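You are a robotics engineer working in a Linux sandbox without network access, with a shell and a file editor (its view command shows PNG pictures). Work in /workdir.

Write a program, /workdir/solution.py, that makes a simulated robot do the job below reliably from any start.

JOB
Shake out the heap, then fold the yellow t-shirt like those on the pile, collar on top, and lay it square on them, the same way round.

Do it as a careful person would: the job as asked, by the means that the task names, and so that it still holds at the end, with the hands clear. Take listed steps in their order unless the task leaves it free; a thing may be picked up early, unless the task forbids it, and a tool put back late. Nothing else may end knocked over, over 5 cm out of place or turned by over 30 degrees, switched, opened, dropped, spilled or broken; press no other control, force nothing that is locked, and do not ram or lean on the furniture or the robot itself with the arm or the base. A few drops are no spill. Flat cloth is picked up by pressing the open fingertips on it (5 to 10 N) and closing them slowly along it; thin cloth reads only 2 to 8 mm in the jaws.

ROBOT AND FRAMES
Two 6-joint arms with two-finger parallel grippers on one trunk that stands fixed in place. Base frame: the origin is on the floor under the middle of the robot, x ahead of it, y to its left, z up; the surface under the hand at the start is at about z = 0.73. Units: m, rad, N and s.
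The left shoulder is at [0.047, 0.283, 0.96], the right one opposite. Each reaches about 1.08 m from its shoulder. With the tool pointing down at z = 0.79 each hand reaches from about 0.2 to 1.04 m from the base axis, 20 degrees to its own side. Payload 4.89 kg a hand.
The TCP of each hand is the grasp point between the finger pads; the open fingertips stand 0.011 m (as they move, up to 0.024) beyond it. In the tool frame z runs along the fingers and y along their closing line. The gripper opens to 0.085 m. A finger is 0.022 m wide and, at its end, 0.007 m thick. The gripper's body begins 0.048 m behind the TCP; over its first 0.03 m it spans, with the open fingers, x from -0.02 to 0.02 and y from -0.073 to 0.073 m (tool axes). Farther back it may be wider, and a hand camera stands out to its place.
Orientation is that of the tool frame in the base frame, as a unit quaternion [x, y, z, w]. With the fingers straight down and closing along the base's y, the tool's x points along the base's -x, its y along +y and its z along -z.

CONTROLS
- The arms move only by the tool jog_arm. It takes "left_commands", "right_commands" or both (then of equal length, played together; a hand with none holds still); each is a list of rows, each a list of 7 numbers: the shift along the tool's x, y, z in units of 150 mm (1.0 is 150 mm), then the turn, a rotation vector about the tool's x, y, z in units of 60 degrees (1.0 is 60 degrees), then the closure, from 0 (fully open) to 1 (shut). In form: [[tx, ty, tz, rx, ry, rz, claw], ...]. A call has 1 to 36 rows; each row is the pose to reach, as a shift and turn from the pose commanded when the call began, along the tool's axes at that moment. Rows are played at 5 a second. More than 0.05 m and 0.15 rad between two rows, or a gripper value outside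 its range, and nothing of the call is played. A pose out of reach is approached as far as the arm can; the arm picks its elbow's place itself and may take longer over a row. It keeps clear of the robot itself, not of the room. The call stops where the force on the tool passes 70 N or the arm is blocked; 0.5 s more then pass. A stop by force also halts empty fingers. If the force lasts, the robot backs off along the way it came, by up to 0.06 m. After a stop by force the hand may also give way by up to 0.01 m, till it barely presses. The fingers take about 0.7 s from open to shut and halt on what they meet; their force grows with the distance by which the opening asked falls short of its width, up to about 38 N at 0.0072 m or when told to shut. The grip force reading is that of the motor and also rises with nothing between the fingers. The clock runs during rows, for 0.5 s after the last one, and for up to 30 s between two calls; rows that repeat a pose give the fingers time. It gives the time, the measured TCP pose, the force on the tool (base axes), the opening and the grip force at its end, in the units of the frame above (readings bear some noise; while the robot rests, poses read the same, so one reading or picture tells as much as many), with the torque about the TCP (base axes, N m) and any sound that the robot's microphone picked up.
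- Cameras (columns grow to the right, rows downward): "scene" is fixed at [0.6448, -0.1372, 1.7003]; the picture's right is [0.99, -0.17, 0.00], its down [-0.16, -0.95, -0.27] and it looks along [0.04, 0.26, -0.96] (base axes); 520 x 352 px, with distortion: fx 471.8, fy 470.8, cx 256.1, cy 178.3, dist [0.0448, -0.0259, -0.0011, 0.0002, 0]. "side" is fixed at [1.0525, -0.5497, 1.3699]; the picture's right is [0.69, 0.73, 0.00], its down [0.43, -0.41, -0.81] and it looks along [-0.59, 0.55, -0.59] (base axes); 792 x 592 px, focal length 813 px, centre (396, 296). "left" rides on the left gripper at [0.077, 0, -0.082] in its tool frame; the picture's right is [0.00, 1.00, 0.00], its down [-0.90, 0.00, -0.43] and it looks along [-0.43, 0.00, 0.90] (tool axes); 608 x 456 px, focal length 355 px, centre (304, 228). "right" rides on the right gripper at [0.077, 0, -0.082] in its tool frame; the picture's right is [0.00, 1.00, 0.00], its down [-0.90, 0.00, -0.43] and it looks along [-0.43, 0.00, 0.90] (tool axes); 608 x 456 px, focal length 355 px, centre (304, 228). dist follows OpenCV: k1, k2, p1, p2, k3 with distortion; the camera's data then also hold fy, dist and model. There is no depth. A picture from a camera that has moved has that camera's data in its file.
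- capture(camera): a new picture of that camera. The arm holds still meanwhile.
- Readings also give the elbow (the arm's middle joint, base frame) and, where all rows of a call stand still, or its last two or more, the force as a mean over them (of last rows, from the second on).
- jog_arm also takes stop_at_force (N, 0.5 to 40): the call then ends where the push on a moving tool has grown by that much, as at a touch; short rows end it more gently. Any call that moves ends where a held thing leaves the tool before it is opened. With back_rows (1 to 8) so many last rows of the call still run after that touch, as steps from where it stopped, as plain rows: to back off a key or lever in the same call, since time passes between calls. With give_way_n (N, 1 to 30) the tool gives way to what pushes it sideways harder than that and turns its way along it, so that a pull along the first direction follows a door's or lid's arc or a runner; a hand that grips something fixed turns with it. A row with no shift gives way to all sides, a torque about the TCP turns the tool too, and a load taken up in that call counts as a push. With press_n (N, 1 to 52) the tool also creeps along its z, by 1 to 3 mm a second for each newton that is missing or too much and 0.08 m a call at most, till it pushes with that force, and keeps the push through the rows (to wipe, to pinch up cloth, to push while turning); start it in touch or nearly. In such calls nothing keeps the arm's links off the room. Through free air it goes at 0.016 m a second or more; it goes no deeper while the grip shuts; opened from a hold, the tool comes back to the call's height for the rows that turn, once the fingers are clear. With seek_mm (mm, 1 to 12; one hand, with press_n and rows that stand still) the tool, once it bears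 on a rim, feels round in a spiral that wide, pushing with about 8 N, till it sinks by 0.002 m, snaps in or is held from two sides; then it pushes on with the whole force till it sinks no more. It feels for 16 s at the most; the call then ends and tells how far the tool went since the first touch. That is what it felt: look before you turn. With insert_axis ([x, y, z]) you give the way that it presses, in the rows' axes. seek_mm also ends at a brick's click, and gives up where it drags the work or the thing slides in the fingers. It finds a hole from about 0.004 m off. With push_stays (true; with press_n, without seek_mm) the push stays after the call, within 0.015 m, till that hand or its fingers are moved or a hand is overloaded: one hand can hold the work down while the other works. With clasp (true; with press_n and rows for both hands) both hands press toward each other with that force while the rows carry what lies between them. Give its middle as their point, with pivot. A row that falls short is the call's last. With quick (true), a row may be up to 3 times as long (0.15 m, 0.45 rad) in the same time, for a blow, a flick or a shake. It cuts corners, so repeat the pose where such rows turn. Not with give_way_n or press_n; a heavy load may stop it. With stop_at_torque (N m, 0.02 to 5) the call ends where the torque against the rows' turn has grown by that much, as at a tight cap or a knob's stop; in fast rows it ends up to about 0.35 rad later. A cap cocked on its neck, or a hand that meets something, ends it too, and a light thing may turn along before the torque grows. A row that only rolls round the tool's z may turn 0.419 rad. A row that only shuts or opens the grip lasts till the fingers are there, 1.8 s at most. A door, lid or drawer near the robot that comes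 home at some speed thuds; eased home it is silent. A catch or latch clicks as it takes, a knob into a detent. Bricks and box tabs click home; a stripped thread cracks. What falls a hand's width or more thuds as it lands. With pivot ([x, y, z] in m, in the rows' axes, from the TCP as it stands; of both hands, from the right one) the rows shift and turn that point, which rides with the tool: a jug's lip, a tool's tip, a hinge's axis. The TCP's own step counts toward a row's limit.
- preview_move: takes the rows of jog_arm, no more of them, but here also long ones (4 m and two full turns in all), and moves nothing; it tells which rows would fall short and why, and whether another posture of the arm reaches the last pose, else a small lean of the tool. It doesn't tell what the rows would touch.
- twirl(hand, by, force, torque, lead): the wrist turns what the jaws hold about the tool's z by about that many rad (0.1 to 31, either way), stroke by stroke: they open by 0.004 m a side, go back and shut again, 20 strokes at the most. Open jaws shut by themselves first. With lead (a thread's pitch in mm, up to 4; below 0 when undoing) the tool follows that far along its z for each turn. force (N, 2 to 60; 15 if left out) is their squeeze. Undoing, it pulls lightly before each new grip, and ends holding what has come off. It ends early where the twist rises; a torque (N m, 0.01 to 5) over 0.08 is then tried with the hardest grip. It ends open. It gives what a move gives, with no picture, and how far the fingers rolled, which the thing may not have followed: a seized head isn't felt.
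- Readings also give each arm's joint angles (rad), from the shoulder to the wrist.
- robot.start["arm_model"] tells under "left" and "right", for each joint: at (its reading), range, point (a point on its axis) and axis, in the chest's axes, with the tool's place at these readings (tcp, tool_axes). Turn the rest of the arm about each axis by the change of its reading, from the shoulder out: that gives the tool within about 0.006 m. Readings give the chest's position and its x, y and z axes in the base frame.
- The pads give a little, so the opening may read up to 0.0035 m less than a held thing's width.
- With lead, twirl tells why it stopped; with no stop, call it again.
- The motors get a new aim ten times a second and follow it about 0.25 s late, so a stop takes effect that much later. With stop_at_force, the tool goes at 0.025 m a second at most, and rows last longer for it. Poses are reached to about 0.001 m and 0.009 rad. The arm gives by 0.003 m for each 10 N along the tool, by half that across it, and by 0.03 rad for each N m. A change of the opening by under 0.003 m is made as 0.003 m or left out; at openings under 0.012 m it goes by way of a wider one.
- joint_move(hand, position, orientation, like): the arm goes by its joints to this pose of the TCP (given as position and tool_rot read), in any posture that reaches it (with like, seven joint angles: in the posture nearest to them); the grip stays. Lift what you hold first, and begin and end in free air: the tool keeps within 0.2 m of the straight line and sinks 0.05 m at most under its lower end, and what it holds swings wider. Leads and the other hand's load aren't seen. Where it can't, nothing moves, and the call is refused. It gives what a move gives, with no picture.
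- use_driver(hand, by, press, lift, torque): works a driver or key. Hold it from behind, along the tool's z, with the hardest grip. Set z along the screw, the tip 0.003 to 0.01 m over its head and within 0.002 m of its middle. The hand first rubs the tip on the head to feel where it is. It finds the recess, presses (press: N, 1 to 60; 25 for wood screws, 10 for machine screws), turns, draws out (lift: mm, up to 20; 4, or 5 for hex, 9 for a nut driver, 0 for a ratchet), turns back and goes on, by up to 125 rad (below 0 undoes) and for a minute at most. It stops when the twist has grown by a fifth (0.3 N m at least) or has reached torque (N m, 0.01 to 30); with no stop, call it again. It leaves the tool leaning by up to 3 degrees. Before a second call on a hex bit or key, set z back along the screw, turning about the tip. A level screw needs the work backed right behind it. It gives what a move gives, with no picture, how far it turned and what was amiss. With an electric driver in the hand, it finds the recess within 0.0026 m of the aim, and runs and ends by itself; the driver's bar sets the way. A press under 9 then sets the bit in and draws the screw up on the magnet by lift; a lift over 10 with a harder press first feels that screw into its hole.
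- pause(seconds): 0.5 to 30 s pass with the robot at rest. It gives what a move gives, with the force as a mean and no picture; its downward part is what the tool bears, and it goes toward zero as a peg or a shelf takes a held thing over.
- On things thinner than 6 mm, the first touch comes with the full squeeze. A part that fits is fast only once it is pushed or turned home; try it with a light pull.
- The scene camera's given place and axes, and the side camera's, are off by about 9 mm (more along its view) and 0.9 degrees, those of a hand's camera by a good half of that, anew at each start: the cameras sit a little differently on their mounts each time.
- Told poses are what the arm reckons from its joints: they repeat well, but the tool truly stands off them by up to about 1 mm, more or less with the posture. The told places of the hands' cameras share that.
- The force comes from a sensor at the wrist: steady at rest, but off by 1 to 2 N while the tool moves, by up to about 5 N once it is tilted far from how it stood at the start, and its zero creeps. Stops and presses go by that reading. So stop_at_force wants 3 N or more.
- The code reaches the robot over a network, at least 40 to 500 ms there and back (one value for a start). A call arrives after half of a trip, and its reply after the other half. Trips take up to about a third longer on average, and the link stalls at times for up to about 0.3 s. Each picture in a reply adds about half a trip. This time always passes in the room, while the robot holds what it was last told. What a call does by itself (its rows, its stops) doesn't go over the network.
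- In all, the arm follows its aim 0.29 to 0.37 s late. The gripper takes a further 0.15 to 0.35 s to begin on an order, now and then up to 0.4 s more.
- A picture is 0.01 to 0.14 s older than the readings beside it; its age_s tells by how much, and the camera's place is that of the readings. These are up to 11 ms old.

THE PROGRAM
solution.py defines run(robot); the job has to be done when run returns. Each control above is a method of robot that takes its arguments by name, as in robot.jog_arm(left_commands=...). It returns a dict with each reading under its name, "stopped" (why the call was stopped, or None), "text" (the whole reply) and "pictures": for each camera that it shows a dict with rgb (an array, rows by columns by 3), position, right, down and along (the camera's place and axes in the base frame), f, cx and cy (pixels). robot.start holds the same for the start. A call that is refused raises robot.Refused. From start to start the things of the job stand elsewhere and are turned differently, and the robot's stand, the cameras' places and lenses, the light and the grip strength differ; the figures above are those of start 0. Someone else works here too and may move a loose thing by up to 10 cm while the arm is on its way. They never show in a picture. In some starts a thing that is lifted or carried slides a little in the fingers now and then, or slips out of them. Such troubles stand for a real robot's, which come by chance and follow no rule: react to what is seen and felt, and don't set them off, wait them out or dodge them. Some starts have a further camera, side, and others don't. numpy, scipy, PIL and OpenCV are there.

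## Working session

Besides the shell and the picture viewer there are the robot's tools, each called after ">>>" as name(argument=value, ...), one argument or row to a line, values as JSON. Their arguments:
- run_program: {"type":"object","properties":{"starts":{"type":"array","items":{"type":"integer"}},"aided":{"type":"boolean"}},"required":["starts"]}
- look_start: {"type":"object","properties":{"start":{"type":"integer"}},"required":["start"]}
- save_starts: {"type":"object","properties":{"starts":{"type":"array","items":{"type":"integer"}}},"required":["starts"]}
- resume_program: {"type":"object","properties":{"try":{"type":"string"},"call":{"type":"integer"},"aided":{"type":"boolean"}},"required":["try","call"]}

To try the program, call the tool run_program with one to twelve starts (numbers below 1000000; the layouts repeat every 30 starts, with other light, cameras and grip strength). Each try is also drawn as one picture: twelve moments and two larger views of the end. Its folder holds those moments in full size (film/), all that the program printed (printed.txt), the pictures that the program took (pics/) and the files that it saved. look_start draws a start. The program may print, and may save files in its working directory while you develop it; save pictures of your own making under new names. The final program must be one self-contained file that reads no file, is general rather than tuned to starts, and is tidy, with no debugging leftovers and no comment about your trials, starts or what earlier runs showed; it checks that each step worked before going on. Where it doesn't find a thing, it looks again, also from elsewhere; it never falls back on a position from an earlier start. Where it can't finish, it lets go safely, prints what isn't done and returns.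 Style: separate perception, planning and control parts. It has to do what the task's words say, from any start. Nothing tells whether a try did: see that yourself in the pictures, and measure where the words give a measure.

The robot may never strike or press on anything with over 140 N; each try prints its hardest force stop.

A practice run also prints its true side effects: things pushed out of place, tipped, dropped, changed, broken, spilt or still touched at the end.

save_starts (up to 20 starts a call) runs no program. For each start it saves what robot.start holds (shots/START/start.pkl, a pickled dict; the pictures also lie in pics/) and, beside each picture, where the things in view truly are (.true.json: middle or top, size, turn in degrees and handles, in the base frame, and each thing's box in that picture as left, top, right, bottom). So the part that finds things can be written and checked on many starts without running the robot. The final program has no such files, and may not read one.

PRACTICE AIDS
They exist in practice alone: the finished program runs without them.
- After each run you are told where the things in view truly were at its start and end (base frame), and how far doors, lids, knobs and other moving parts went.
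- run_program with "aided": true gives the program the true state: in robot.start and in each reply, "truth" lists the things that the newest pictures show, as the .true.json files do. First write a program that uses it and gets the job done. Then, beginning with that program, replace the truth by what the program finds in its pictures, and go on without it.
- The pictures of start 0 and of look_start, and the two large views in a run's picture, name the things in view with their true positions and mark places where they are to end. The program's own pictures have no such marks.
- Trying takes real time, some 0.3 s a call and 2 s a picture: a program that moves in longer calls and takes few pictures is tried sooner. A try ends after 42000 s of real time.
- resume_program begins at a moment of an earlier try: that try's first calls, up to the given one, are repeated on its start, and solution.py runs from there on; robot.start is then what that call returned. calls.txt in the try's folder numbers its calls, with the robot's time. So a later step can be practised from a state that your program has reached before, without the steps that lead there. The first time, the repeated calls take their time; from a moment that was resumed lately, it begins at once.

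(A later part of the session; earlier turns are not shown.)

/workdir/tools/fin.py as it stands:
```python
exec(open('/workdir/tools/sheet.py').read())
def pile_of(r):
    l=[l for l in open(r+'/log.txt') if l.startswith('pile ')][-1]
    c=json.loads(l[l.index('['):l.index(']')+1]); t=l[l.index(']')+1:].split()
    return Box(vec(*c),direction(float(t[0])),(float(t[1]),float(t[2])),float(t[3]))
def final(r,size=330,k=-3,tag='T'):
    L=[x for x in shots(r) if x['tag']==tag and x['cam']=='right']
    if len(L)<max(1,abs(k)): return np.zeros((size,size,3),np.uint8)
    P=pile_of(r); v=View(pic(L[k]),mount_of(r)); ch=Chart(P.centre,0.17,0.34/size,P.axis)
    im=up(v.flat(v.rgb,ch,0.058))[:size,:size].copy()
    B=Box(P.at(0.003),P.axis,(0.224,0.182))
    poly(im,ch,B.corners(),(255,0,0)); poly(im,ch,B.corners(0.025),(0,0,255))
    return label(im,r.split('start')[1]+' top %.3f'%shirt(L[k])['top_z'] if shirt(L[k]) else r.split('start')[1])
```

```bash
cd /workdir && cat src/c_arm.py src/d_plan.py
```

```text
# ---------------------------------------------------------------- planning: the arms' postures

SHOULDERS = {"left": vec(0.06, 0.42, 0.96), "right": vec(0.06, -0.42, 0.96)}
UPPER_ARM, FOREARM = 0.425, 0.392
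LINK_RADII = vec(0.06, 0.06, 0.045, 0.042, 0.042, 0.043, 0.02, 0.016, 0.022)
ARM_GAP = 0.04


def skeleton(side, poses):
    """The links as line pieces (start, end), and how far the poses stay inside the arm's limits."""
    tcp, rot = frames(poses)
    x, y, z = rot[..., 0], rot[..., 1], rot[..., 2]
    up = vec(0, 0, 1)
    shoulder = SHOULDERS[side]
    hand_joint = tcp - 0.242 * z
    offset = hand_joint - shoulder
    radius = np.maximum(length(offset[..., :2]), 0.135)
    swing = np.arctan2(offset[..., 1], offset[..., 0]) + OUTWARD[side] * np.arcsin(0.134 / radius)
    ahead = np.stack([np.cos(swing), np.sin(swing), 0 * swing], -1)
    left = np.cross(up, ahead)
    inner = -OUTWARD[side] * left
    axis = np.cross(z, left)
    clear_of_singularity = length(axis)
    axis = unit(axis)
    wrist_outer = hand_joint - 0.1 * axis
    wrist = wrist_outer - 0.127 * inner
    out, rise = ((wrist - shoulder) * ahead).sum(-1), wrist[..., 2] - shoulder[2]
    span = np.maximum(np.hypot(out, rise), 1e-6)
    bend = np.clip((UPPER_ARM ** 2 + span ** 2 - FOREARM ** 2) / (2 * UPPER_ARM * span), -1, 1)
    lift = (np.arctan2(rise, out) + np.arccos(bend))[..., None]
    elbow = shoulder + UPPER_ARM * (np.cos(lift) * ahead + np.sin(lift) * up)
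    links = [(shoulder + 0.138 * inner, elbow + 0.138 * inner), (elbow + 0.16 * inner, elbow),
             (elbow, wrist), (wrist - 0.02 * inner, wrist_outer),
             (wrist_outer - 0.02 * axis, hand_joint), (hand_joint - 0.025 * z, tcp - 0.085 * z),
             (tcp - 0.075 * z - 0.055 * y, tcp - 0.075 * z + 0.055 * y),
             (tcp - 0.05 * z, tcp + 0.012 * z),
             (tcp - 0.1 * z + 0.04 * x, tcp - 0.095 * z + 0.08 * x)]
    starts, ends = (np.stack([link[i] for link in links], -2) for i in (0, 1))
    last_joint = np.arctan2((np.cross(-axis, x) * z).sum(-1), (-axis * x).sum(-1))
    last_joint += 2 * math.pi * np.round((swing - poses[..., YAW] - last_joint) / (2 * math.pi))
    over_table = np.minimum(starts[..., 2], ends[..., 2]) - LINK_RADII - TABLE
    before_chest = np.maximum(ends[..., 0] - 0.15, abs(ends[..., 1]) - 0.55) - LINK_RADII
    limits = [0.805 - span, span - 0.22, radius - 0.2, 0.2 * (2.95 - abs(last_joint)), before_chest[..., 2:].min(-1),
              0.2 * (clear_of_singularity - 0.35), np.delete(over_table, -2, -1).min(-1) - 0.004]
    return starts, ends, np.min(limits, 0)


def arm_gap(left, right):
    """The least distance between the two arms' links, less the gap that they are to keep."""
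    a, b = left[0][..., :, None, :], right[0][..., None, :, :]
    da, db, r = left[1][..., :, None, :] - a, right[1][..., None, :, :] - b, a - b
    aa, bb, ab = (da * da).sum(-1), (db * db).sum(-1), (da * db).sum(-1)
    ar, br = (da * r).sum(-1), (db * r).sum(-1)
    s = np.clip((ab * br - ar * bb) / np.maximum(aa * bb - ab * ab, 1e-12), 0, 1)
    t = np.clip((ab * s + br) / bb, 0, 1)
    s = np.clip((ab * t - ar) / aa, 0, 1)
    gaps = length(r + s[..., None] * da - t[..., None] * db) - LINK_RADII[:, None] - LINK_RADII
    return gaps.min((-1, -2)) - ARM_GAP


def leeway(ways):
    """By how much (m) both arms keep inside their limits and clear of each other along these ways."""
    fine = subdivide(ways, 0.05, 0.2)
    left, right = (skeleton(side, fine[side][1:]) for side in SIDES)
    return min(left[2].min(), right[2].min(), arm_gap(left, right).min())


def parked(side, y=0.0):
    """A waiting pose out of the way of work that goes on round this y."""
    out = OUTWARD[side]
    return pose((0.5, out * max(0.3, out * y + 0.5)), 0.28, -out * 0.6, 0.1, gap=0.05)


def drawn_in(side, way):
    """The way, drawn toward the shoulder between its ends where it would overstretch the arm."""
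    inward = np.zeros(way.shape)
    inward[1:-1, :H] = unit(SHOULDERS[side][:2] - way[1:-1, :H])
    options = way + np.arange(0, 0.11, 0.01)[:, None, None] * inward
    return options[np.minimum(skeleton(side, options)[2], 0.005).argmax(0), np.arange(len(way))]


def plan_travel(now, goals):
    """Ways for both empty hands to their goals: together or, where they would meet, in turn."""
    goals = {**now, **goals}
    rest = {side: parked(side, (now[side][Y] + goals[side][Y]) / 2) for side in SIDES}
    middles = [[]] + [[{**now, side: goals[side]}] for side in SIDES]
    for side, other in (SIDES, SIDES[::-1]):
        middles.append([{side: rest[side], other: goals[other]}])
        middles.append([{**now, side: rest[side]}, {side: rest[side], other: goals[other]}])
    middles.append([rest])
    options = []
    for middle in middles:
        ways = {side: np.array([stop[side] for stop in [now, *middle, goals]]) for side in SIDES}
        ways = {side: drawn_in(side, way) for side, way in subdivide(ways, 0.085, 0.25).items()}
        options.append((leeway(ways), ways))
        at_ends = min(leeway({s: w[[i, i]] for s, w in ways.items()}) for i in (0, -1))
        if options[-1][0] >= min(0.0, at_ends - 0.003):
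            break
    margin, ways = max(options, key=lambda option: option[0])
    if margin < -0.025:
        raise Trouble("the arms have no clear way")
    return {side: way[1:] for side, way in ways.items()}


PITCHES = np.arange(-1.2, 1.21, 0.15)


def posture_options(side, way, either_way):
    """The way at every pitch, with the hand facing as given or either way round; and each pose's price."""
    for half_turns in range(-2, 3, 1 if either_way else 2):
        sign = -1.0 if half_turns % 2 else 1.0
        poses = np.repeat(way[:, None], len(PITCHES), 1)
        poses[..., YAW] += half_turns * math.pi
        poses[..., ROLL] *= sign
        poses[..., PITCH] = PITCHES
        links = skeleton(side, poses)
        if abs(poses[..., YAW]).max() < 4.5 and links[2].max(1).min() > -0.04:
            yield poses, links, (PITCHES - sign * way[:, PITCH, None]) ** 2 + shortfall_price(links[2])


def shortfall_price(margin):
    return 12 * np.maximum(0.02 - margin, 0) + 300 * np.maximum(-margin, 0)


def cheapest_chain(prices, steps, weights):
    """The cheapest sequence of states, given each one's price and the weighted price of changing."""
    total, links = prices[0], []
    for price, weight in zip(prices[1:], weights):
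        arriving = total[:, None] + weight * steps
        links.append(arriving.argmin(0))
        total = arriving.min(0) + price
    chain = [int(total.argmin())]
    for link in reversed(links):
        chain.append(int(link[chain[-1]]))
    return total.min(), np.array(chain[::-1])


def plan_postures(ways, now, either_way):
    """Chooses how each hand faces and pitches along its way; gives the price and the ways."""
    ways = subdivide(ways, 0.08, 0.3)
    count = np.arange(len(next(iter(ways.values()))))
    weights = 0.3 / (0.001 + np.max([length(np.diff(way[:, :YAW], axis=0)) for way in ways.values()], 0))
    change = (PITCHES[:, None] - PITCHES) ** 2
    best = (math.inf, None)
    for options in itertools.product(*(list(posture_options(s, w, either_way)) for s, w in ways.items())):
        if len(options) == 1:
            price, chain = cheapest_chain(options[0][2], change, weights)
            chains = [chain]
        else:
            (_, first, first_price), (_, second, second_price) = options
            gaps = arm_gap([part[:, :, None] for part in first], [part[:, None] for part in second])
            prices = first_price[:, :, None] + second_price[:, None] + shortfall_price(gaps)
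            steps = change[:, None, :, None] + change[None, :, None, :]
            price, chain = cheapest_chain(prices.reshape(len(count), -1), steps.reshape(prices[0].size, -1), weights)
            chains = divmod(chain, len(PITCHES))
        chosen = {side: option[0][count, chain] for side, option, chain in zip(ways, options, chains)}
        price += sum(0.1 * abs(way[0, YAW] - now[side][YAW]) for side, way in chosen.items())
        if price < best[0]:
            best = (price, chosen)
    return best


def plan_hands(ways, now, sides=SIDES, either_way=True):
    """Shares one or two ways out among the hands; gives a way for each hand used."""
    ways = [np.array(way) for way in ways]
    for way in ways:
        way[:, YAW] = np.unwrap(way[:, YAW])
    orders = itertools.permutations(sides, len(ways))
    _, plan = min((plan_postures(dict(zip(order, ways)), now, either_way) for order in orders), key=lambda p: p[0])
    if plan is None or (len(plan) == 2 and leeway(plan) < -0.03):
        raise Trouble("the cloth is out of the arms' reach")
    return plan


def camera_pose(xy, distance, yaw, pitch, up=0.26, aside=0.0):
    """The pose in which a hand's camera has xy this far off, and so far up and right in its picture."""
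    aimed = pose((0, 0), 0, yaw, pitch)
    tcp, rot = frames(aimed)
    sight = rot @ unit(vec(-0.43, 0, 0.9) + up * vec(0.9, 0, 0.43) + vec(0, aside, 0))
    aimed[:YAW] = vec(*xy, TABLE) - distance * sight - tcp - rot @ vec(0.077, 0, -0.082)
    return aimed


def plan_look(xy, distance, yaws=(0.0,), pitch=-0.15, up=0.18, aside=0.0):
    """The right hand's pose to look at xy, leaning no more than its reach demands."""
    options = np.array([camera_pose(xy, distance, yaw, pitch + lean, up, aside)
                        for lean in sorted(np.arange(-0.8, 0.9, 0.05), key=abs) for yaw in yaws])
    return options[np.minimum(skeleton("right", options)[2], 0.01).argmax()]

# ---------------------------------------------------------------- planning: the cloth's ways

HOVER = 0.075
SHIRT_LENGTH = 0.4
TONGUES = vec(0.175, 0.145, 0.205)
TOW_LEAN = 0.6
TOW_PEAK = 0.06
TOW_DRIFT = 0.07
TOW_GAP = 0.052
HELD_IN = 0.017
TAPER = 0.004
STROKE_APART = 0.3


class Layout:
    """Where on the table the shirt is laid, so that it lies clear and both arms reach it.

    The shaken shirt is laid from `line` away from the robot. Then it is spread with the middle of
    its hem at `foot`, facing `angle`. The first fold draws it by `pull` toward the robot."""

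    def __init__(self, table, pile):
        near, left = table[:, 0].min(), table[:, 1].max()
        clear = pile.corners(0.025)[:, 1].max()
        self.line = vec(max(near + 0.08, 0.42), min(left - 0.27, max(0.0, clear + 0.26)))
        angle, pull, x, y = (grid.ravel() for grid in np.meshgrid(
            np.radians([90, 85, 80, 75, 70]), [0.0, 0.08, 0.12], near + np.arange(0.23, 0.5, 0.01),
            left - np.arange(0.03, 0.3, 0.01)))

        def places(*points):
            down, out, pulled = np.array(points).T[..., None]
            out = out - pulled * pull
            return np.stack([x - down * np.cos(angle) + out * np.sin(angle),
                             y - down * np.sin(angle) - out * np.cos(angle)], -1)

        lying = places((0, -0.16, 0), (0.3, -0.22, 0), (0.38, -0.1, 0), (0.3, 0.22, 0), (0.41, 0.07, 0),
                       (-0.02, -0.09, 1), (0.38, -0.09, 1))
        grips = {"left": places((0, 0.15, 1), (0.37, -0.08, 1), (0.33, -0.15, 0), (0, -0.15, 0)),
                 "right": places((0, 0.12, 0), (-0.03, 0.08, 1), (0.3, 0.21, 1), (0.3, -0.21, 1))}
        spans = np.concatenate([length(grips[side] - SHOULDERS[side][:2]) for side in SIDES])
        room = np.minimum(np.minimum(lying[..., 0] - near, left - lying[..., 1]), lying[..., 1] - clear).min(0)
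        stretch = np.maximum(spans - 0.84, 0) + np.maximum(0.36 - spans, 0)
        price = (10 * np.maximum(0.025 - room, 0) + np.maximum(0.05 - room, 0) + 20 * (stretch ** 2).sum(0)
                 + 0.1 * spans.max(0) + 0.9 * pull + 0.1 * angle)
        best = price.argmin()
        self.foot, self.angle, self.pull = vec(x[best], y[best]), angle[best], pull[best]

    def pull_needed(self, shirt):
        pull = self.pull + (shirt.at(-shirt.length / 2) - self.foot) @ shirt.across
        return pull if self.pull and pull > 0.03 else 0.0


def raised(row, rise):
    return row + rise * np.eye(8)[H]


def pinch(xy, closing, gap, height=0.0, pitch=0.0, hover=HOVER):
    """Down onto the cloth with open fingers, which then shut along the direction `closing`."""
    down = pose(xy, height, heading(closing) - math.pi / 2, pitch, 0.0, gap)
    return [raised(down, rise) for rise in (hover, 0.022, 0.006, 0.0, 0.0)] + [down + np.eye(8)[SHUT]]


def release(last, back=0.03):
    """Opens the fingers and draws them off the cloth along their own line."""
    opened = last * (1 - np.eye(8)[SHUT])
    drawn = opened.copy()
    drawn[:YAW] -= back * frames(last)[1][:, 2]
    return [opened, drawn, raised(drawn, 0.06)]


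def stroke_out(last, outward, height):
    """Opens the fingers and strokes the edge that they held flat."""
    stroke = [pose(last[:H] + far * outward, height, last[YAW], last[PITCH], 0.3 * last[ROLL], last[GAP])
              for far in (0.012, 0.05)]
    return [last * (1 - np.eye(8)[SHUT]), *stroke, raised(stroke[-1], 0.08)]


def taut(middle, angle, half, height, pitch, rolls=(0.0, 0.0)):
    """Two hands that face each other with the cloth between them, their fingers closing along `angle`."""
    across = left_of(direction(angle))
    return [pose(middle + sign * half * across, height, angle - sign * math.pi / 2, pitch, sign * roll, 0.03, True)
            for sign, roll in zip((1, -1), rolls)]


def carried(grips, stages):
    """The two hands' ways from their pinches through these stages to the release."""
    return [[*grip, *poses, *release(poses[-1])] for grip, poses in zip(grips, zip(*stages))]


def shake_ways(ends, line):
    """Takes the heap by two ends, lifts and stretches it, and lays it with the held line at `line`."""
    grips = [pinch(tip + 0.022 * inward, left_of(inward), 0.042, -0.0005, 0.25, hover=0.17) for tip, inward in ends]
    middle, half = (ends[0][0] + ends[1][0]) / 2, 0.47 * SHIRT_LENGTH
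    angle = heading(ends[0][0] - ends[1][0]) - math.pi / 2
    return carried(grips, [
        taut(middle, angle, 0.11, 0.05, 0.3), taut(middle, angle / 2, 0.15, 0.18, 0.45),
        taut(line + vec(0.3, 0), 0, half, 0.37, 0.7), taut(line + vec(0.33, 0), 0, half, 0.29, 0.7),
        taut(line + vec(0.03, 0), 0, half, 0.03, 0.6), taut(line, 0, half, 0.012, 0.6)])


def spread_ways(hem, layout):
    """Hangs the shirt up by its hem's corners and lays it down flat, the hem last."""
    across = unit(hem[0] - hem[1])
    inward, half = left_of(across), length(hem[0] - hem[1]) / 2 - 0.011
    grips = [pinch(corner + 0.028 * inward - sign * 0.011 * across, -sign * inward, 0.04, -0.0005, 0.3)
             for corner, sign in zip(hem, (1, -1))]
    start, middle, ahead = heading(-inward), hem.mean(0), direction(layout.angle)
    angle, rolls, drop = start + wrap(layout.angle - start), vec(-0.8, 0.3), SHIRT_LENGTH - 0.02
    line = layout.foot - 0.025 * ahead
    landing = line - (drop + 0.02) * ahead
    return carried(grips, [
        taut(middle + 0.04 * inward, start, half, 0.04, 0.3), taut(middle + 0.12 * inward, start, half, 0.2, 0.4),
        taut((middle + 0.25 * inward + landing) / 2, start + 0.35 * (angle - start), half, drop + 0.04, 0.4, rolls / 3),
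        taut(landing + 0.01 * ahead, angle, half, drop + 0.05, 0.4, rolls), taut(landing, angle, half, drop, 0.4, rolls),
        taut(line - 0.04 * ahead, angle, half, 0.04, 0.4), taut(line, angle, half, 0.006, 0.3)])


def fold_way(grip, toward, depth, gap, press, land, arch, pitch, points, pull=0.0):
    """Pinches the cloth at `grip`, draws it back by `pull`, and lays it over a crease `depth` further in."""
    way = pinch(grip, toward, gap, press, pitch)
    yaw, start, flap = way[0][YAW], grip - pull * toward, depth - gap / 2
    if pull:
        way += [pose(xy, 0.012, yaw, pitch, 0, gap, True) for xy in (grip - 0.01 * toward, start)]
    for part in np.arange(1, points + 1) / points:
        angle = math.pi * part
        way.append(pose(start + toward * flap * (1 - math.cos(angle)), arch * flap * math.sin(angle) + land * part,
                        yaw, pitch, -0.7 * part ** 1.5, 0.022, True))
    return way


def side_fold_ways(shirt, blob, sign, width, pull):
    """Lays the hem's corner and the sleeve of one side onto the back, as far as they still stick out."""
    rim, crease = shirt.local(blob.rim) * vec(1, sign), width / 2 - 0.005
    hem = np.append(rim[abs(rim[:, 1] - shirt.width / 2 + 0.025) < 0.015, 0], 0.0)
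    corner = float(np.clip(np.percentile(hem, 3) + shirt.length / 2, -0.006, 0.02)) + 0.016 - shirt.length / 2
    upper = rim[rim[:, 0] > 0]
    reach = upper @ vec(0.15, 0.99)
    sleeve = upper[reach > reach.max() - 0.004, 0].mean() - 0.003
    ways = []
    for along, further, press, land, facing in ((corner, TAPER, -0.001, 0.008, 1), (sleeve, 0.0, 0.0, 0.012, -1)):
        out = extent(shirt, blob, along, sign, 0.008) - 0.01
        if out > crease + 0.03:
            way = fold_way(shirt.at(along, sign * out), -sign * shirt.across, out - crease + further, 0.03, press,
                           land, 0.65, 0.2 * facing * sign, 6, pull)
            ways.append(way + release(way[-1]))
    return ways


def cross_fold_ways(strip, blob, size):
    """Lays the collar's end of the strip over the hem's, so that the collar's part gets this length."""
    crease = np.percentile(strip.local(blob.rim)[:, 0], 98) - size - 0.03
    ways = []
    for sign in (1, -1):
        along, across = shoulder(strip, blob, sign, 0.018) - vec(0.025, 0)
        way = fold_way(strip.at(along, across), -strip.axis, along - crease, 0.035, 0.0, 0.012, 0.6, -0.3 * sign, 8)
        ways.append(way + stroke_out(way[-1], STROKE_APART * sign * strip.across - strip.axis, 0.008))
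    return ways


def distance_to_go(way):
    return np.append(np.cumsum(length(np.diff(way[:, :H], axis=0))[::-1])[::-1], 0.0)


class Tow:
    """Drawing the folded shirt by a corner of its crease, like a trailer, till it lies on the pile.

    The shirt turns as if on an axle some way behind the grip; as that tongue's length is known only
    roughly, the track is chosen to serve for several."""

    def __init__(self, packet, pile, sign):
        self.packet, self.pile = packet, pile
        self.spot = vec(HELD_IN - packet.length / 2, sign * (packet.width / 2 - HELD_IN))
        self.grip = packet.at(*self.spot)
        self.trail = heading(packet.centre - self.grip)
        self.drift = TOW_DRIFT if length(packet.centre - pile.centre) > 0.04 else 0.0
        legs = int(np.clip(length(packet.centre - pile.centre) / 0.03, 3, 12))
        bounds = np.array([(0.005, 1.6)] + [(-0.8, 0.8)] * legs).T
        guess = vec(length(packet.centre - pile.centre) + 0.01, *np.zeros(legs))
        self.steering = least_squares(self.misfit, guess, bounds=bounds, max_nfev=40, ftol=1e-4).x
        end = self.track(self.steering)[-1]
        self.outcome = packet.placed(self.spot, end[:2], heading(packet.axis) + end[2] + self.drift - self.trail)

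    def track(self, steering):
        """For a length and the angles of pull: the grip's places, each with the trail for each tongue."""
        step = steering[0] / len(steering[1:])
        rows = [vec(*self.grip, *np.full(len(TONGUES), self.trail))]
        for angle in steering[1:]:
            back = rows[-1][2] + angle
            trails = back + 2 * np.arctan(np.tan((rows[-1][2:] - back) / 2) * np.exp(-step / TONGUES))
            rows.append(vec(*(rows[-1][:2] - step * direction(back)), *trails))
        return np.array(rows)

    def poses(self, track):
        """The hand leans ahead of the corner, and sideways for more reach.

        It is highest while the shirt's tail climbs the pile, which a flat pull would drag along."""
        top, places, trails = self.pile.height, track[:, :2], track[:, 2]
        from_pile = np.minimum.accumulate(self.pile.distance(places))
        heights = np.interp(from_pile, (-0.055, 0.03, 0.15), (top + TOW_PEAK, top + 0.03, 0.03))
        heights = np.minimum(heights, top + 0.013 + 0.7 * distance_to_go(track))
        out = places - SHOULDERS["right"][:2]
        tilts, bearings = np.interp(length(out), (0.7, 0.9), (0, 0.8)), trails - np.arctan2(out[:, 1], out[:, 0])
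        pitches, rolls = tilts * np.sin(bearings), TOW_LEAN - tilts * np.maximum(-np.cos(bearings), 0)
        return np.array([pose(xy, height, trail - math.pi / 2, pitch, roll, 0.035, True)
                         for xy, height, trail, pitch, roll in zip(places, heights, trails, pitches, rolls)])

    def misfit(self, steering):
        """Off the pile, sharp steering (which skews the shirt if it comes late), a long track, poor reach."""
        track = self.track(steering)
        place, trails = track[-1, :2], track[-1, 2:] + self.drift
        centres = place + length(self.spot) * np.stack([np.cos(trails), np.sin(trails)], -1)
        turns = wrap(trails - self.trail + heading(self.packet.axis) - heading(self.pile.axis))
        late = np.exp(-distance_to_go(track)[1:] / 0.1)
        errors = [(centres - self.pile.at(0.003)).ravel() / 0.005, turns / 0.05,
                  (0.8 + 2 * late) * steering[1:], 1.5 * np.diff(steering[1:]), steering[:1] / 0.4]
        if self.pile.distance(self.grip) > 0:
            errors.append(np.maximum(0.015 - skeleton("right", self.poses(track))[2][1:], 0) / 0.003)
        return np.concatenate(errors)

    def way(self):
        return subdivide({"right": self.poses(self.track(self.steering))}, 0.03, 0.2)["right"]

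    def first_way(self, floor):
        """The way with the pinch before it, from which the hand comes to its lean by degrees."""
        way, trail = self.way(), direction(self.trail)
        way[:, PITCH:GAP] *= np.minimum(1, (distance_to_go(way)[0] - distance_to_go(way)) / 0.08)[:, None]
        return [*pinch(self.grip - 0.01 * trail, trail, TOW_GAP, floor + 0.003), *way[1:]]
```

```bash
cd /workdir && cat src/e_control.py src/f_job.py src/z_dev.py src/z_vars.py
```

```text
# ---------------------------------------------------------------- control: the hands

class Hands:
    """Plays ways of poses on the robot and keeps track of where the hands are."""

    def __init__(self, robot):
        self.robot, self.reading = robot, robot.start
        self.now = {side: self.measured(side, pose((0, 0), 0)) for side in SIDES}

    def holds(self, side):
        return 0.0008 < self.reading[side + "_opening"] < 0.016

    def measured(self, side, like):
        rot = Rotation.from_quat(self.reading[side + "_tool_rot"]).as_matrix()
        return pose_of(vec(*self.reading[side + "_position"]), rot, like)

    def commands(self, side, way):
        (start, *tcps), (turned, *rots) = frames(np.array([self.now[side], *way]))
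        return [[*map(float, turned.T @ (tcp - start) / 0.15),
                 *map(float, Rotation.from_matrix(turned.T @ rot).as_rotvec() / (math.pi / 3)),
                 float(np.clip(1 - (1 - row[SHUT]) * row[GAP] / WIDE_OPEN, 0, 1))]
                for tcp, rot, row in zip(tcps, rots, way)]

    def jog(self, rows, options):
        """One call of jog_arm; tells whether it ran to its end."""
        commands = {side + "_commands": self.commands(side, way) for side, way in rows.items()}
        self.reading = self.robot.jog_arm(**commands, **options)
        cut_short = bool(self.reading["stopped"]) or "hand out of reach" in self.reading["text"]
        for side, way in rows.items():
            actual = self.measured(side, way[-1])
            free = not way[-1, SHUT] and way[-1, H] > 0.09
            astray = free and length(actual[:YAW] - way[-1, :YAW]) > 0.002
            self.now[side] = actual if cut_short or astray or "press_n" in options else way[-1].copy()
            if cut_short:
                self.now[side][SHUT] = self.reading[side + "_opening"] < 0.016
        return not cut_short

    def play(self, ways, step=0.044, **options):
        """Moves the hands along their ways; tells whether they got to the end."""
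        rows = subdivide({side: np.array([self.now[side], *way]) for side, way in ways.items()}, step, 0.13)
        return all(self.jog({side: way[first:first + 36] for side, way in rows.items()}, options)
                   for first in range(1, len(next(iter(rows.values()))), 36))

    def travel(self, goals):
        """Takes the empty hands through free air to these poses."""
        for _ in range(3):
            if self.play(plan_travel(self.now, goals)):
                return
        raise Trouble("an arm does not get where it should")

    def carry(self, ways, step=0.035, **options):
        if not self.play(ways, step, **options):
            raise Mishap(f"the move was cut short ({self.reading['stopped'] or 'out of reach'})")

    def check_grip(self, sides):
        if not all(self.holds(side) for side in sides):
            raise Mishap("a hand has no cloth")

    def let_go(self):
        """Sets down what the hands hold, opens them and lifts them clear."""
        ways = {}
        for side, now in self.now.items():
            if now[SHUT] or now[H] < HOVER:
                low = raised(now, min(0.0, 0.1 - now[H]) if self.holds(side) else 0.0)
                opened = low * (1 - np.eye(8)[SHUT])
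                ways[side] = [low, opened, raised(opened, max(0.02, 0.15 - low[H]))]
        if ways:
            self.play(ways)

    def picture(self):
        picture = self.robot.capture(camera="right")["pictures"]["right"]
        tool = frames(self.measured("right", self.now["right"]))
        return {**picture, "tool": tool, "opening": self.reading["right_opening"]}


# ---------------------------------------------------------------- control: looking

OVERVIEWS = ((0.48, -0.6), (0.5, -0.08), (0.62, -0.45), (0.55, 0.12), (0.4, -0.88), (0.38, -0.3))
PILE_VIEWS = ((0.45, -1.3, -0.05, 0.25, 0.0), (0.3, -0.3, 0.5, 0.35, 0.3),
              (0.3, 0.3, -0.4, 0.2, -0.3), (0.47, 1.57, -0.05, 0.35, 0.25))


class Eye:
    """Takes the right hand's camera where it sees things."""

    def __init__(self, hands):
        self.hands, self.mount, self.overviews = hands, np.zeros(6), []

    def view(self):
        return View(self.hands.picture(), self.mount)

    def view_from(self, goal, y):
        self.hands.travel({"right": goal, "left": parked("left", y)})
        return self.view()

    def above(self, xy, size, yaws=(0.0, 1.57)):
        return self.view_from(plan_look(xy, size / 0.76, yaws), xy[1])

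    def search(self, wanted, name, first=0):
        """Looks over the table from one place after another; gives the middle of the cloth that is wanted."""
        for place in OVERVIEWS[first:] + OVERVIEWS[:first]:
            self.overviews.append(self.view_from(pose(place, 0.5, 0, -0.05), max(0.1, place[1])))
            for blob in yellow_blobs(self.overviews[-1:], Chart((0.7, -0.3), 0.85, 0.004), 0.03):
                if wanted(blob):
                    return blob.centre
        raise Trouble(f"the {name} is not to be seen")

    def pile(self, first=0):
        """Finds and measures the pile, and by it the camera's error."""
        for attempt in range(first, first + 3):
            xy = self.search(lambda blob: blob.fill > 0.84 and 0.025 < blob.area < 0.055 and blob.centre[1] < -0.25,
                             "pile", 2 * attempt % len(OVERVIEWS))
            views = [self.view_from(plan_look(xy, distance, (yaw,), *aim), 0.1) for distance, yaw, *aim in PILE_VIEWS]
            views.append(self.overviews[-1])
            mount, height, misfit = calibrate(views, xy, 0.04)
            pile = pile_top(views, xy, height) if misfit < 2 else None
            if pile:
                self.mount = mount
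                return pile, chest_print(views[0], pile.centre, pile.axis, height)
        raise Trouble("the pile cannot be measured")

    def find_shirt(self, pile):
        return self.search(lambda blob: blob.area > 0.015 and pile.distance(blob.centre) > 0.08, "shirt", 1)

    def shirt(self, xy, size, pile, height=0.004, yaws=(0.0, 1.57)):
        """A view of the whole shirt, which is expected round xy, and its blob."""
        for _ in range(4):
            view = self.above(xy, size, yaws)
            blobs = [b for b in yellow_blobs([view], Chart(xy, 0.44), height) if pile.distance(b.centre) > 0.08]
            if blobs and blobs[0].whole:
                return view, blobs[0]
            xy, size = blobs[0].centre if blobs else self.find_shirt(pile), min(0.56, size + 0.08)
        raise Trouble("the shirt is not to be seen whole")


# ---------------------------------------------------------------- control: the job

TRIES = 4
CORRECT_OVER = 0.016


class Job:
    """The steps of the job; each looks, acts and looks again till its part is done."""

    def __init__(self, robot):
        self.hands = Hands(robot)
        self.eye = Eye(self.hands)
        self.deeper = 0.0
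        self.pile = self.pile_print = self.layout = None
        self.place = self.shirt = self.blob = None

    def attempt(self, action, *arguments):
        """Tells whether the action went through; if not, the hands are left open and clear."""
        try:
            action(*arguments)
            return True
        except Mishap as mishap:
            print(f"Looking again, as {mishap}.")
            self.hands.let_go()
            return False

    def look(self, xy, size, **options):
        view, self.blob = self.eye.shirt(xy, size, self.pile, **options)
        return view

    def grasp(self, ways, sides=SIDES, on_pile=False):
        """Follows the ways till the fingers hold the cloth; gives the rest of them."""
        hands = self.hands
        plan = plan_hands(ways, hands.now, sides, either_way=len(sides) == 2 or on_pile)
        hands.travel({side: way[0] for side, way in plan.items()})
        if "right" in plan and not on_pile and outline_shift(self.eye.view(), self.blob, plan["right"][0, :H]) > 0.015:
            raise Mishap("the shirt has been moved")
        shut = int(next(iter(plan.values()))[:, SHUT].argmax())
        hands.carry({side: raised(way[1:shut + 1], 0.0 if on_pile else -self.deeper) for side, way in plan.items()}, 0.044)
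        if not all(map(hands.holds, plan)):
            self.deeper = min(self.deeper + 0.0015, 0.006)
        hands.check_grip(plan)
        return {side: way[shut + 1:] for side, way in plan.items()}

    def move_cloth(self, ways, step=0.035):
        self.hands.carry(self.grasp(ways), step)

    def survey(self):
        self.pile, self.pile_print = self.eye.pile()
        self.place = self.eye.find_shirt(self.pile)
        self.layout = Layout(table_top(self.eye.overviews, self.pile), self.pile)

    def shake(self, size):
        """Lifts the heap by its two ends, shakes it and lays it down stretched."""
        hands, xy = self.hands, self.place
        views = [self.eye.view_from(plan_look(xy, size / 0.76, (0.4,), -0.15, 0.25, aside), xy[1]) for aside in (0.2, -0.1)]
        self.blob = blob_near(views, xy, 0.004)
        if self.blob is None or not self.blob.whole:
            raise Mishap("the heap is not where it was")
        rest = self.grasp(shake_ways(sorted(farthest_ends(self.blob), key=lambda end: -end[0][1]), self.layout.line))
        top = int(rest["right"][:, H].argmax())
        hands.carry({side: way[:top + 1] for side, way in rest.items()}, 0.044)
        hands.carry({side: [raised(way[top], rise) for rise in (-0.06, 0.03, -0.06, 0.03, 0, 0)]
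                     for side, way in rest.items()}, 0.14, quick=True)
        hands.check_grip(SIDES)
        hands.carry({side: way[top + 1:] for side, way in rest.items()}, 0.04)

    def shake_out(self):
        """Shakes the heap till its hem shows, then spreads the shirt by the hem till it lies open."""
        layout, size, hem, hem_side, spread = self.layout, 0.32, None, None, False
        for _ in range(2 * TRIES):
            if hem is None:
                spread = False
                if self.attempt(self.shake, size):
                    self.place, hem_side = layout.line + vec(0.14, 0), vec(1, 0)
            elif self.attempt(self.move_cloth, spread_ways(hem, layout), 0.04):
                self.place, hem_side, spread = layout.foot - 0.2 * direction(layout.angle), direction(layout.angle), True
            view = self.look(self.place, 0.5 if spread else 0.42)
            self.place, size = self.blob.centre, self.blob.length + 0.08
            hem = None if hem_side is None else find_hem(self.blob, hem_side)
            if spread and hem is not None:
                self.shirt = spread_shirt(self.blob, hem)
                if lies_open(self.shirt, self.blob):
                    if chest_print(view, self.shirt.centre, self.shirt.axis, 0.004):
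                        raise Trouble("the shirt lies face up")
                    return
        raise Trouble("the shirt does not come to lie open")

    def fold_side(self, sign):
        for tries_left in range(TRIES, -1, -1):
            pull = self.layout.pull_needed(self.shirt) if sign < 0 else 0.0
            ways = side_fold_ways(self.shirt, self.blob, sign, self.pile.width, pull)
            if not ways:
                return
            if tries_left:
                before = self.blob
                self.attempt(self.move_cloth, ways)
                self.look(self.shirt.at(0, (0.05 if sign < 0 else 0.0) - pull), 0.42 if sign < 0 else 0.36, height=0.006)
                self.shirt = follow(self.shirt, before, self.blob, -sign)
        raise Trouble("a side does not stay folded")

    def fold(self):
        """Lays both sides onto the back, and then the collar's end over the hem's."""
        self.fold_side(-1)
        self.fold_side(1)
        for _ in range(TRIES):
            strip = straight_sides(self.blob.rim, self.shirt.axis)
            self.attempt(self.move_cloth, cross_fold_ways(strip, self.blob, self.pile.length), 0.04)
            self.look(strip.at(-0.13), 0.33, height=0.012)
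            self.shirt = self.shirt.placed((0, 0), self.blob.centre, heading(strip.axis))
            if self.blob.length < (strip.length + self.pile.length) / 2:
                return
        raise Trouble("the collar's end does not stay folded")

    def confirm_pile(self):
        pile = self.pile
        seen = chest_print(self.eye.above(pile.centre, 0.33), pile.centre, pile.axis, pile.height)
        if not seen or not self.pile_print or abs(seen[0].corners() - self.pile_print[0].corners()).max() > 0.006:
            self.pile, self.pile_print = self.eye.pile()

    def tow(self, tow, dot):
        """Draws the shirt onto the pile, steering by where the print's dot trails behind the hand."""
        hands, sign, to_dot = self.hands, np.sign(tow.spot[1]), dot - tow.spot
        on_pile = self.pile.distance(tow.grip) < 0
        way = self.grasp([tow.first_way((self.pile.height + 0.004) * on_pile)], ("right",), on_pile)["right"]
        for to_go in () if on_pile else (0.26, 0.17, 0.11, 0.05):
            ahead = distance_to_go(way) > to_go
            if ahead.sum() < 2:
                continue
            hands.carry({"right": way[ahead]})
            hands.check_grip(["right"])
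            way, grip = way[~ahead], hands.now["right"]
            expected = grip[YAW] + math.pi / 2 + heading(to_dot) - heading(-tow.spot)
            bearing = dot_bearing(self.eye.view(), grip[:YAW] + vec(0, 0, TABLE), length(to_dot), expected)
            if bearing is not None:
                tow = Tow(tow.packet.placed(tow.spot, grip[:H], bearing - heading(to_dot)), self.pile, sign)
                way = plan_hands([tow.way()], hands.now, ("right",), either_way=False)["right"][1:]
        hands.carry({"right": [*way, *release(way[-1], 0.045)]})

    def measure_packet(self, xy, axis):
        """The folded shirt on the table, and the place of the print's dot in its frame."""
        view = self.look(xy, 0.33, height=0.012)
        packet = straight_sides(self.blob.rim, axis)
        seen = chest_print(view, packet.centre, packet.axis, 0.025)
        if not seen:
            raise Trouble("the folded shirt does not show its front")
        return packet, packet.local(seen[1])

    def find_packet(self, packet, dot):
        """Where the folded shirt lies now, told by its print."""
        for xy in (self.pile.centre, self.hands.now["right"][:H], packet.centre):
            view = self.eye.above(xy, 0.36)
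            seen = chest_print(view, xy, self.pile.axis, self.pile.height + 0.028)
            if seen:
                return packet.placed(dot, seen[1], heading(seen[0].axis))
        raise Trouble("the folded shirt is not to be seen")

    def stack(self):
        """Tows the folded shirt onto the pile, and draws it straight there if need be."""
        self.confirm_pile()
        xy, axis = self.shirt.centre, -self.shirt.axis
        for _ in range(TRIES):
            packet, dot = self.measure_packet(xy, axis)
            if self.attempt(self.tow, Tow(packet, self.pile, -1), dot):
                break
            hand = self.hands.now["right"]
            if self.pile.distance(hand[:H]) < 0.02:
                break
            trail = hand[YAW] + math.pi / 2
            xy, axis = hand[:H] + 0.11 * direction(trail), direction(trail - math.atan2(packet.width, packet.length))
        else:
            raise Trouble("the folded shirt does not stay in the hand")
        for tries_left in range(TRIES - 1, -1, -1):
            packet = self.find_packet(packet, dot)
            error = off_square(packet, self.pile)
            if error < CORRECT_OVER or not tries_left:
                break
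            tows = [tow for tow in (Tow(packet, self.pile, sign) for sign in (1, -1))
                    if self.pile.distance(tow.grip) < -0.005 and off_square(tow.outcome, self.pile) < error - 0.005]
            if not tows:
                break
            self.attempt(self.tow, min(tows, key=lambda tow: off_square(tow.outcome, self.pile)), dot)
        if error > 0.025:
            raise Trouble(f"a corner lies {error:.3f} m off the pile's")


def run(robot):
    job = Job(robot)
    steps = ((job.survey, "finding the pile and the heap"), (job.shake_out, "shaking out the heap"),
             (job.fold, "folding the shirt"), (job.stack, "laying it square on the pile"))
    for done, (step, _) in enumerate(steps):
        try:
            step()
        except (Trouble, robot.Refused) as trouble:
            print(f"Not done: {', '.join(name for _, name in steps[done:])}; {trouble}.")
            with contextlib.suppress(robot.Refused):
                job.hands.let_go()
            return
    print("The shirt lies folded on the pile.")


import json, time
IDS = {5654: 0, 6040: 1, 5521: 2, 6331: 3, 6543: 4, 5426: 5, 6374: 6, 6185: 7, 5497: 8, 6056: 9, 6564: 10, 6791: 11, 6858: 12, 5162: 13, 6817: 14, 5617: 15, 6449: 16, 6005: 17, 5604: 18, 5408: 19, 5510: 20, 5704: 21, 5434: 22, 6013: 23, 6452: 24, 5969: 25, 5997: 26, 6542: 27, 4992: 28, 6894: 29}
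DEV = dict(calls=0, t=time.time(), tag="survey", pics=0)
def start_id(robot):
    x = robot.start["left_position"][0] * 1e4
    return IDS[min(IDS, key=lambda k: abs(k - x))]
def show(v):
    if isinstance(v, Box): return "%s %.4f %.4f %.4f %.4f" % (np.round(v.centre, 4).tolist(), heading(v.axis), v.length, v.width, v.height)
    return np.round(v, 4).tolist() if isinstance(v, (np.ndarray, float)) else v
def log(*a):
    with open("log.txt", "a") as f:
        print(*map(show, a), file=f)
def hook(owner, name, before=None, after=None):
    old = globals()[name] if owner is None else getattr(owner, name)
    def new(*a, **k):
        if isinstance(before, str): DEV["tag"] = before
        elif before: before(*a, **k)
        r = old(*a, **k)
        if after: after(r, *a, **k)
        return r
    if owner is None: globals()[name] = new
    else: setattr(owner, name, new)
def log_move(_, h, part, options):
    DEV["calls"] += 1
    r = h.reading
    notes = sorted({l for l in r["text"].split("\n") if not l.startswith(("left_", "right_", "clock", "chest", "left joints", "right joints"))})
    log("#%d t=%.1f %s %d rows %.0fs" % (DEV["calls"], r["clock"], DEV["tag"], len(next(iter(part.values()))), time.time() - DEV["t"]),
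        *["%s%s f%s o%.4f" % (s[0], np.round(h.measured(s, w[-1])[:6], 3).tolist(), np.round(r[s + "_contact_force"], 0).tolist(), r[s + "_opening"]) for s, w in part.items()], *notes)
    if DEV["tag"] == "T" and "right" in part and part["right"][0, SHUT]: log("rows", part["right"][:, :6].round(3))
    DEV["t"] = time.time()
def log_picture(r, rd):
    DEV["calls"] += 1
    DEV["pics"] += 1
    t = [x for x in r.get("truth") or [] if x["name"].startswith("yellow")]
    log("#%d PIC %d %s" % (DEV["calls"], DEV["pics"], DEV["tag"]), json.dumps({k: t[0][k] for k in ("lies_open", "top_z") if k in t[0]}) if t else "")
    with open("pics.jsonl", "a") as f:
        print(json.dumps(dict(call=DEV["calls"], cam="right", tag=DEV["tag"], truth=r.get("truth"), tcp=list(rd["right_position"]), rot=list(rd["right_tool_rot"]), opening=rd["right_opening"])), file=f)
def dev_picture(self):
    reply = self.robot.capture(camera="right")
    log_picture(reply, self.reading)
    return {**reply["pictures"]["right"], "tool": frames(self.measured("right", self.now["right"])), "opening": self.reading["right_opening"]}
Hands.picture = dev_picture
hook(Hands, "jog", after=log_move)
hook(Eye, "pile", after=lambda r, e, *a: log("pile", r[0], e.mount))
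hook(Layout, "__init__", after=lambda r, l, t, p: (DEV.update(layout=l), log("table", t[:, 0].min(), t[:, 1].max(), l.line, l.foot, l.angle, l.pull)))
hook(Job, "shake", "heap")
hook(None, "shake_ways", "S1")
hook(None, "spread_ways", "S2")
hook(None, "side_fold_ways", lambda s, b, sign, *a: DEV.update(tag="F1" if sign < 0 else "F2"), lambda r, s, b, sign, *a: log("shirt", s, b.area, len(r), [round(extent(s, b, u, sign), 3) for u in (-0.18, -0.1, 0, 0.1, 0.15)]))
hook(None, "cross_fold_ways", "X", lambda r, s, b, *a: log("strip", s, b.fill))
hook(None, "outline_shift", after=lambda r, *a: log("shift", r))
hook(None, "dot_bearing", after=lambda r, v, g, d, e: log("bearing", r and r - e))
hook(Tow, "__init__", after=lambda r, t, k, p, s: log("tow", s, t.steering.round(2), off_square(t.outcome, p), wrap(heading(t.outcome.axis) - heading(p.axis))))
hook(Job, "confirm_pile", "P")
hook(Job, "measure_packet", "K", lambda r, j, *a: log("packet", r[0], r[1], j.blob.fill))
hook(Job, "tow", "T")
hook(Job, "find_packet", "L", lambda r, j, *a: log("laid", r, j.pile.local(r.centre), wrap(heading(r.axis) - heading(j.pile.axis)), off_square(r, j.pile)))
def last_looks(_, job):
    DEV["tag"] = "E"
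    job.eye.view_from(plan_look(job.pile.centre, 0.4, (0.0,), 0.45), -0.5)
    job.eye.view_from(plan_look(job.pile.centre, 0.35, (-1.57,), 0.5), -0.5)
plain_stack = Job.stack
def dev_stack(job):
    try: plain_stack(job)
    finally: last_looks(None, job)
Job.stack = dev_stack
def choose(robot):
    var = VARS.get(start_id(robot), {})
    log("variant", var)
    globals().update(var)
    if var.get('AXIAL'): axial()
hook(None, "run", choose)
BIG = dict(HELD_IN=0.023, TOW_GAP=0.06)
VARS = {
    2: dict(), 7: dict(), 16: dict(CORRECT_OVER=0.004), 18: dict(),
    14: dict(TOW_PEAK=0.08), 26: dict(TOW_PEAK=0.08, CORRECT_OVER=0.004), 20: dict(TOW_PEAK=0.08, TOW_LEAN=0.8), 9: dict(TOW_LEAN=0.8),
    5: dict(BIG), 23: dict(BIG, CORRECT_OVER=0.004), 19: dict(BIG, TOW_PEAK=0.08), 1: dict(TOW_LEAN=0.4),
}
```

```bash
cd /workdir && ls runs | tail -20 && ls runs/016* | head -40 && cat tmp/v2.py && cat tools/sheet.py | head -60
```

```text
015_start2
015_start20
015_start23
015_start26
015_start5
015_start6
015_start7
015_start8
016_start1
016_start14
016_start16
016_start18
016_start19
016_start2
016_start20
016_start23
016_start26
016_start5
016_start7
016_start9
runs/016_start1:
calls.txt
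film
film.png
log.txt
pics
pics.jsonl
printed.txt
solution.py

runs/016_start14:
calls.txt
film
film.png
log.txt
pics
pics.jsonl
printed.txt
solution.py

runs/016_start16:
calls.txt
film
film.png
log.txt
pics
pics.jsonl
printed.txt
solution.py

runs/016_start18:
calls.txt
film
film.png
log.txt
pics
pics.jsonl
printed.txt
solution.py

exec(open('/workdir/tools/fin.py').read())
R=runs(15)
ims=sheet(R[:6],[(('S2',-1),.26),(('F1',-1),.26),(('F2',-1),.24),(('X',-1),.16),],300)
save('/workdir/tmp/a.png',tile(ims,4))
ims=sheet(R[6:],[(('S2',-1),.26),(('F1',-1),.26),(('F2',-1),.24),(('X',-1),.16),],300)
save('/workdir/tmp/b.png',tile(ims,4))
ims=[]
for r in R[:5]:
    L=[x for x in shots(r) if x['tag']=='T'][:4]
    ims+=[label(pic(l)['rgb'],r.split('start')[1]) for l in L]
save('/workdir/tmp/c.png',tile(ims,4,0.6))
exec(open('/workdir/tools/dl.py').read())
def mount_of(r):
    for l in open(r+'/log.txt'):
        if l.startswith('pile ') or l.startswith('mount '): return np.array(json.loads(l[l.rindex('['):]))
    return np.zeros(6)
def cut(l,m,half,size,h=0.006):
    v=View(pic(l),m); c=ground(v,vec(304,135),h); b=blob_near([v],c,h,0.36)
    c=c if b is None else (b.rim.min(0)+b.rim.max(0))/2
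    ch=Chart(c,half,2*half/size); return up(v.flat(v.rgb,ch,h))[:size,:size]
def sheet(rs,tags,size=250,out='/workdir/tmp/a.png'):
    ims=[]
    for r in rs:
        L=shots(r); m=mount_of(r)
        for t,half in tags:
            k=0
            if isinstance(t,tuple): t,k=t
            l=[x for x in L if x['tag']==t and x['cam']=='right']
            ims.append(label(cut(l[k],m,half,size,0.055 if t.startswith('T') else 0.006),r.split('start')[1]+' '+t) if len(l)>(k if k>=0 else -k-1) else np.zeros((size,size,3),np.uint8))
    return ims
```

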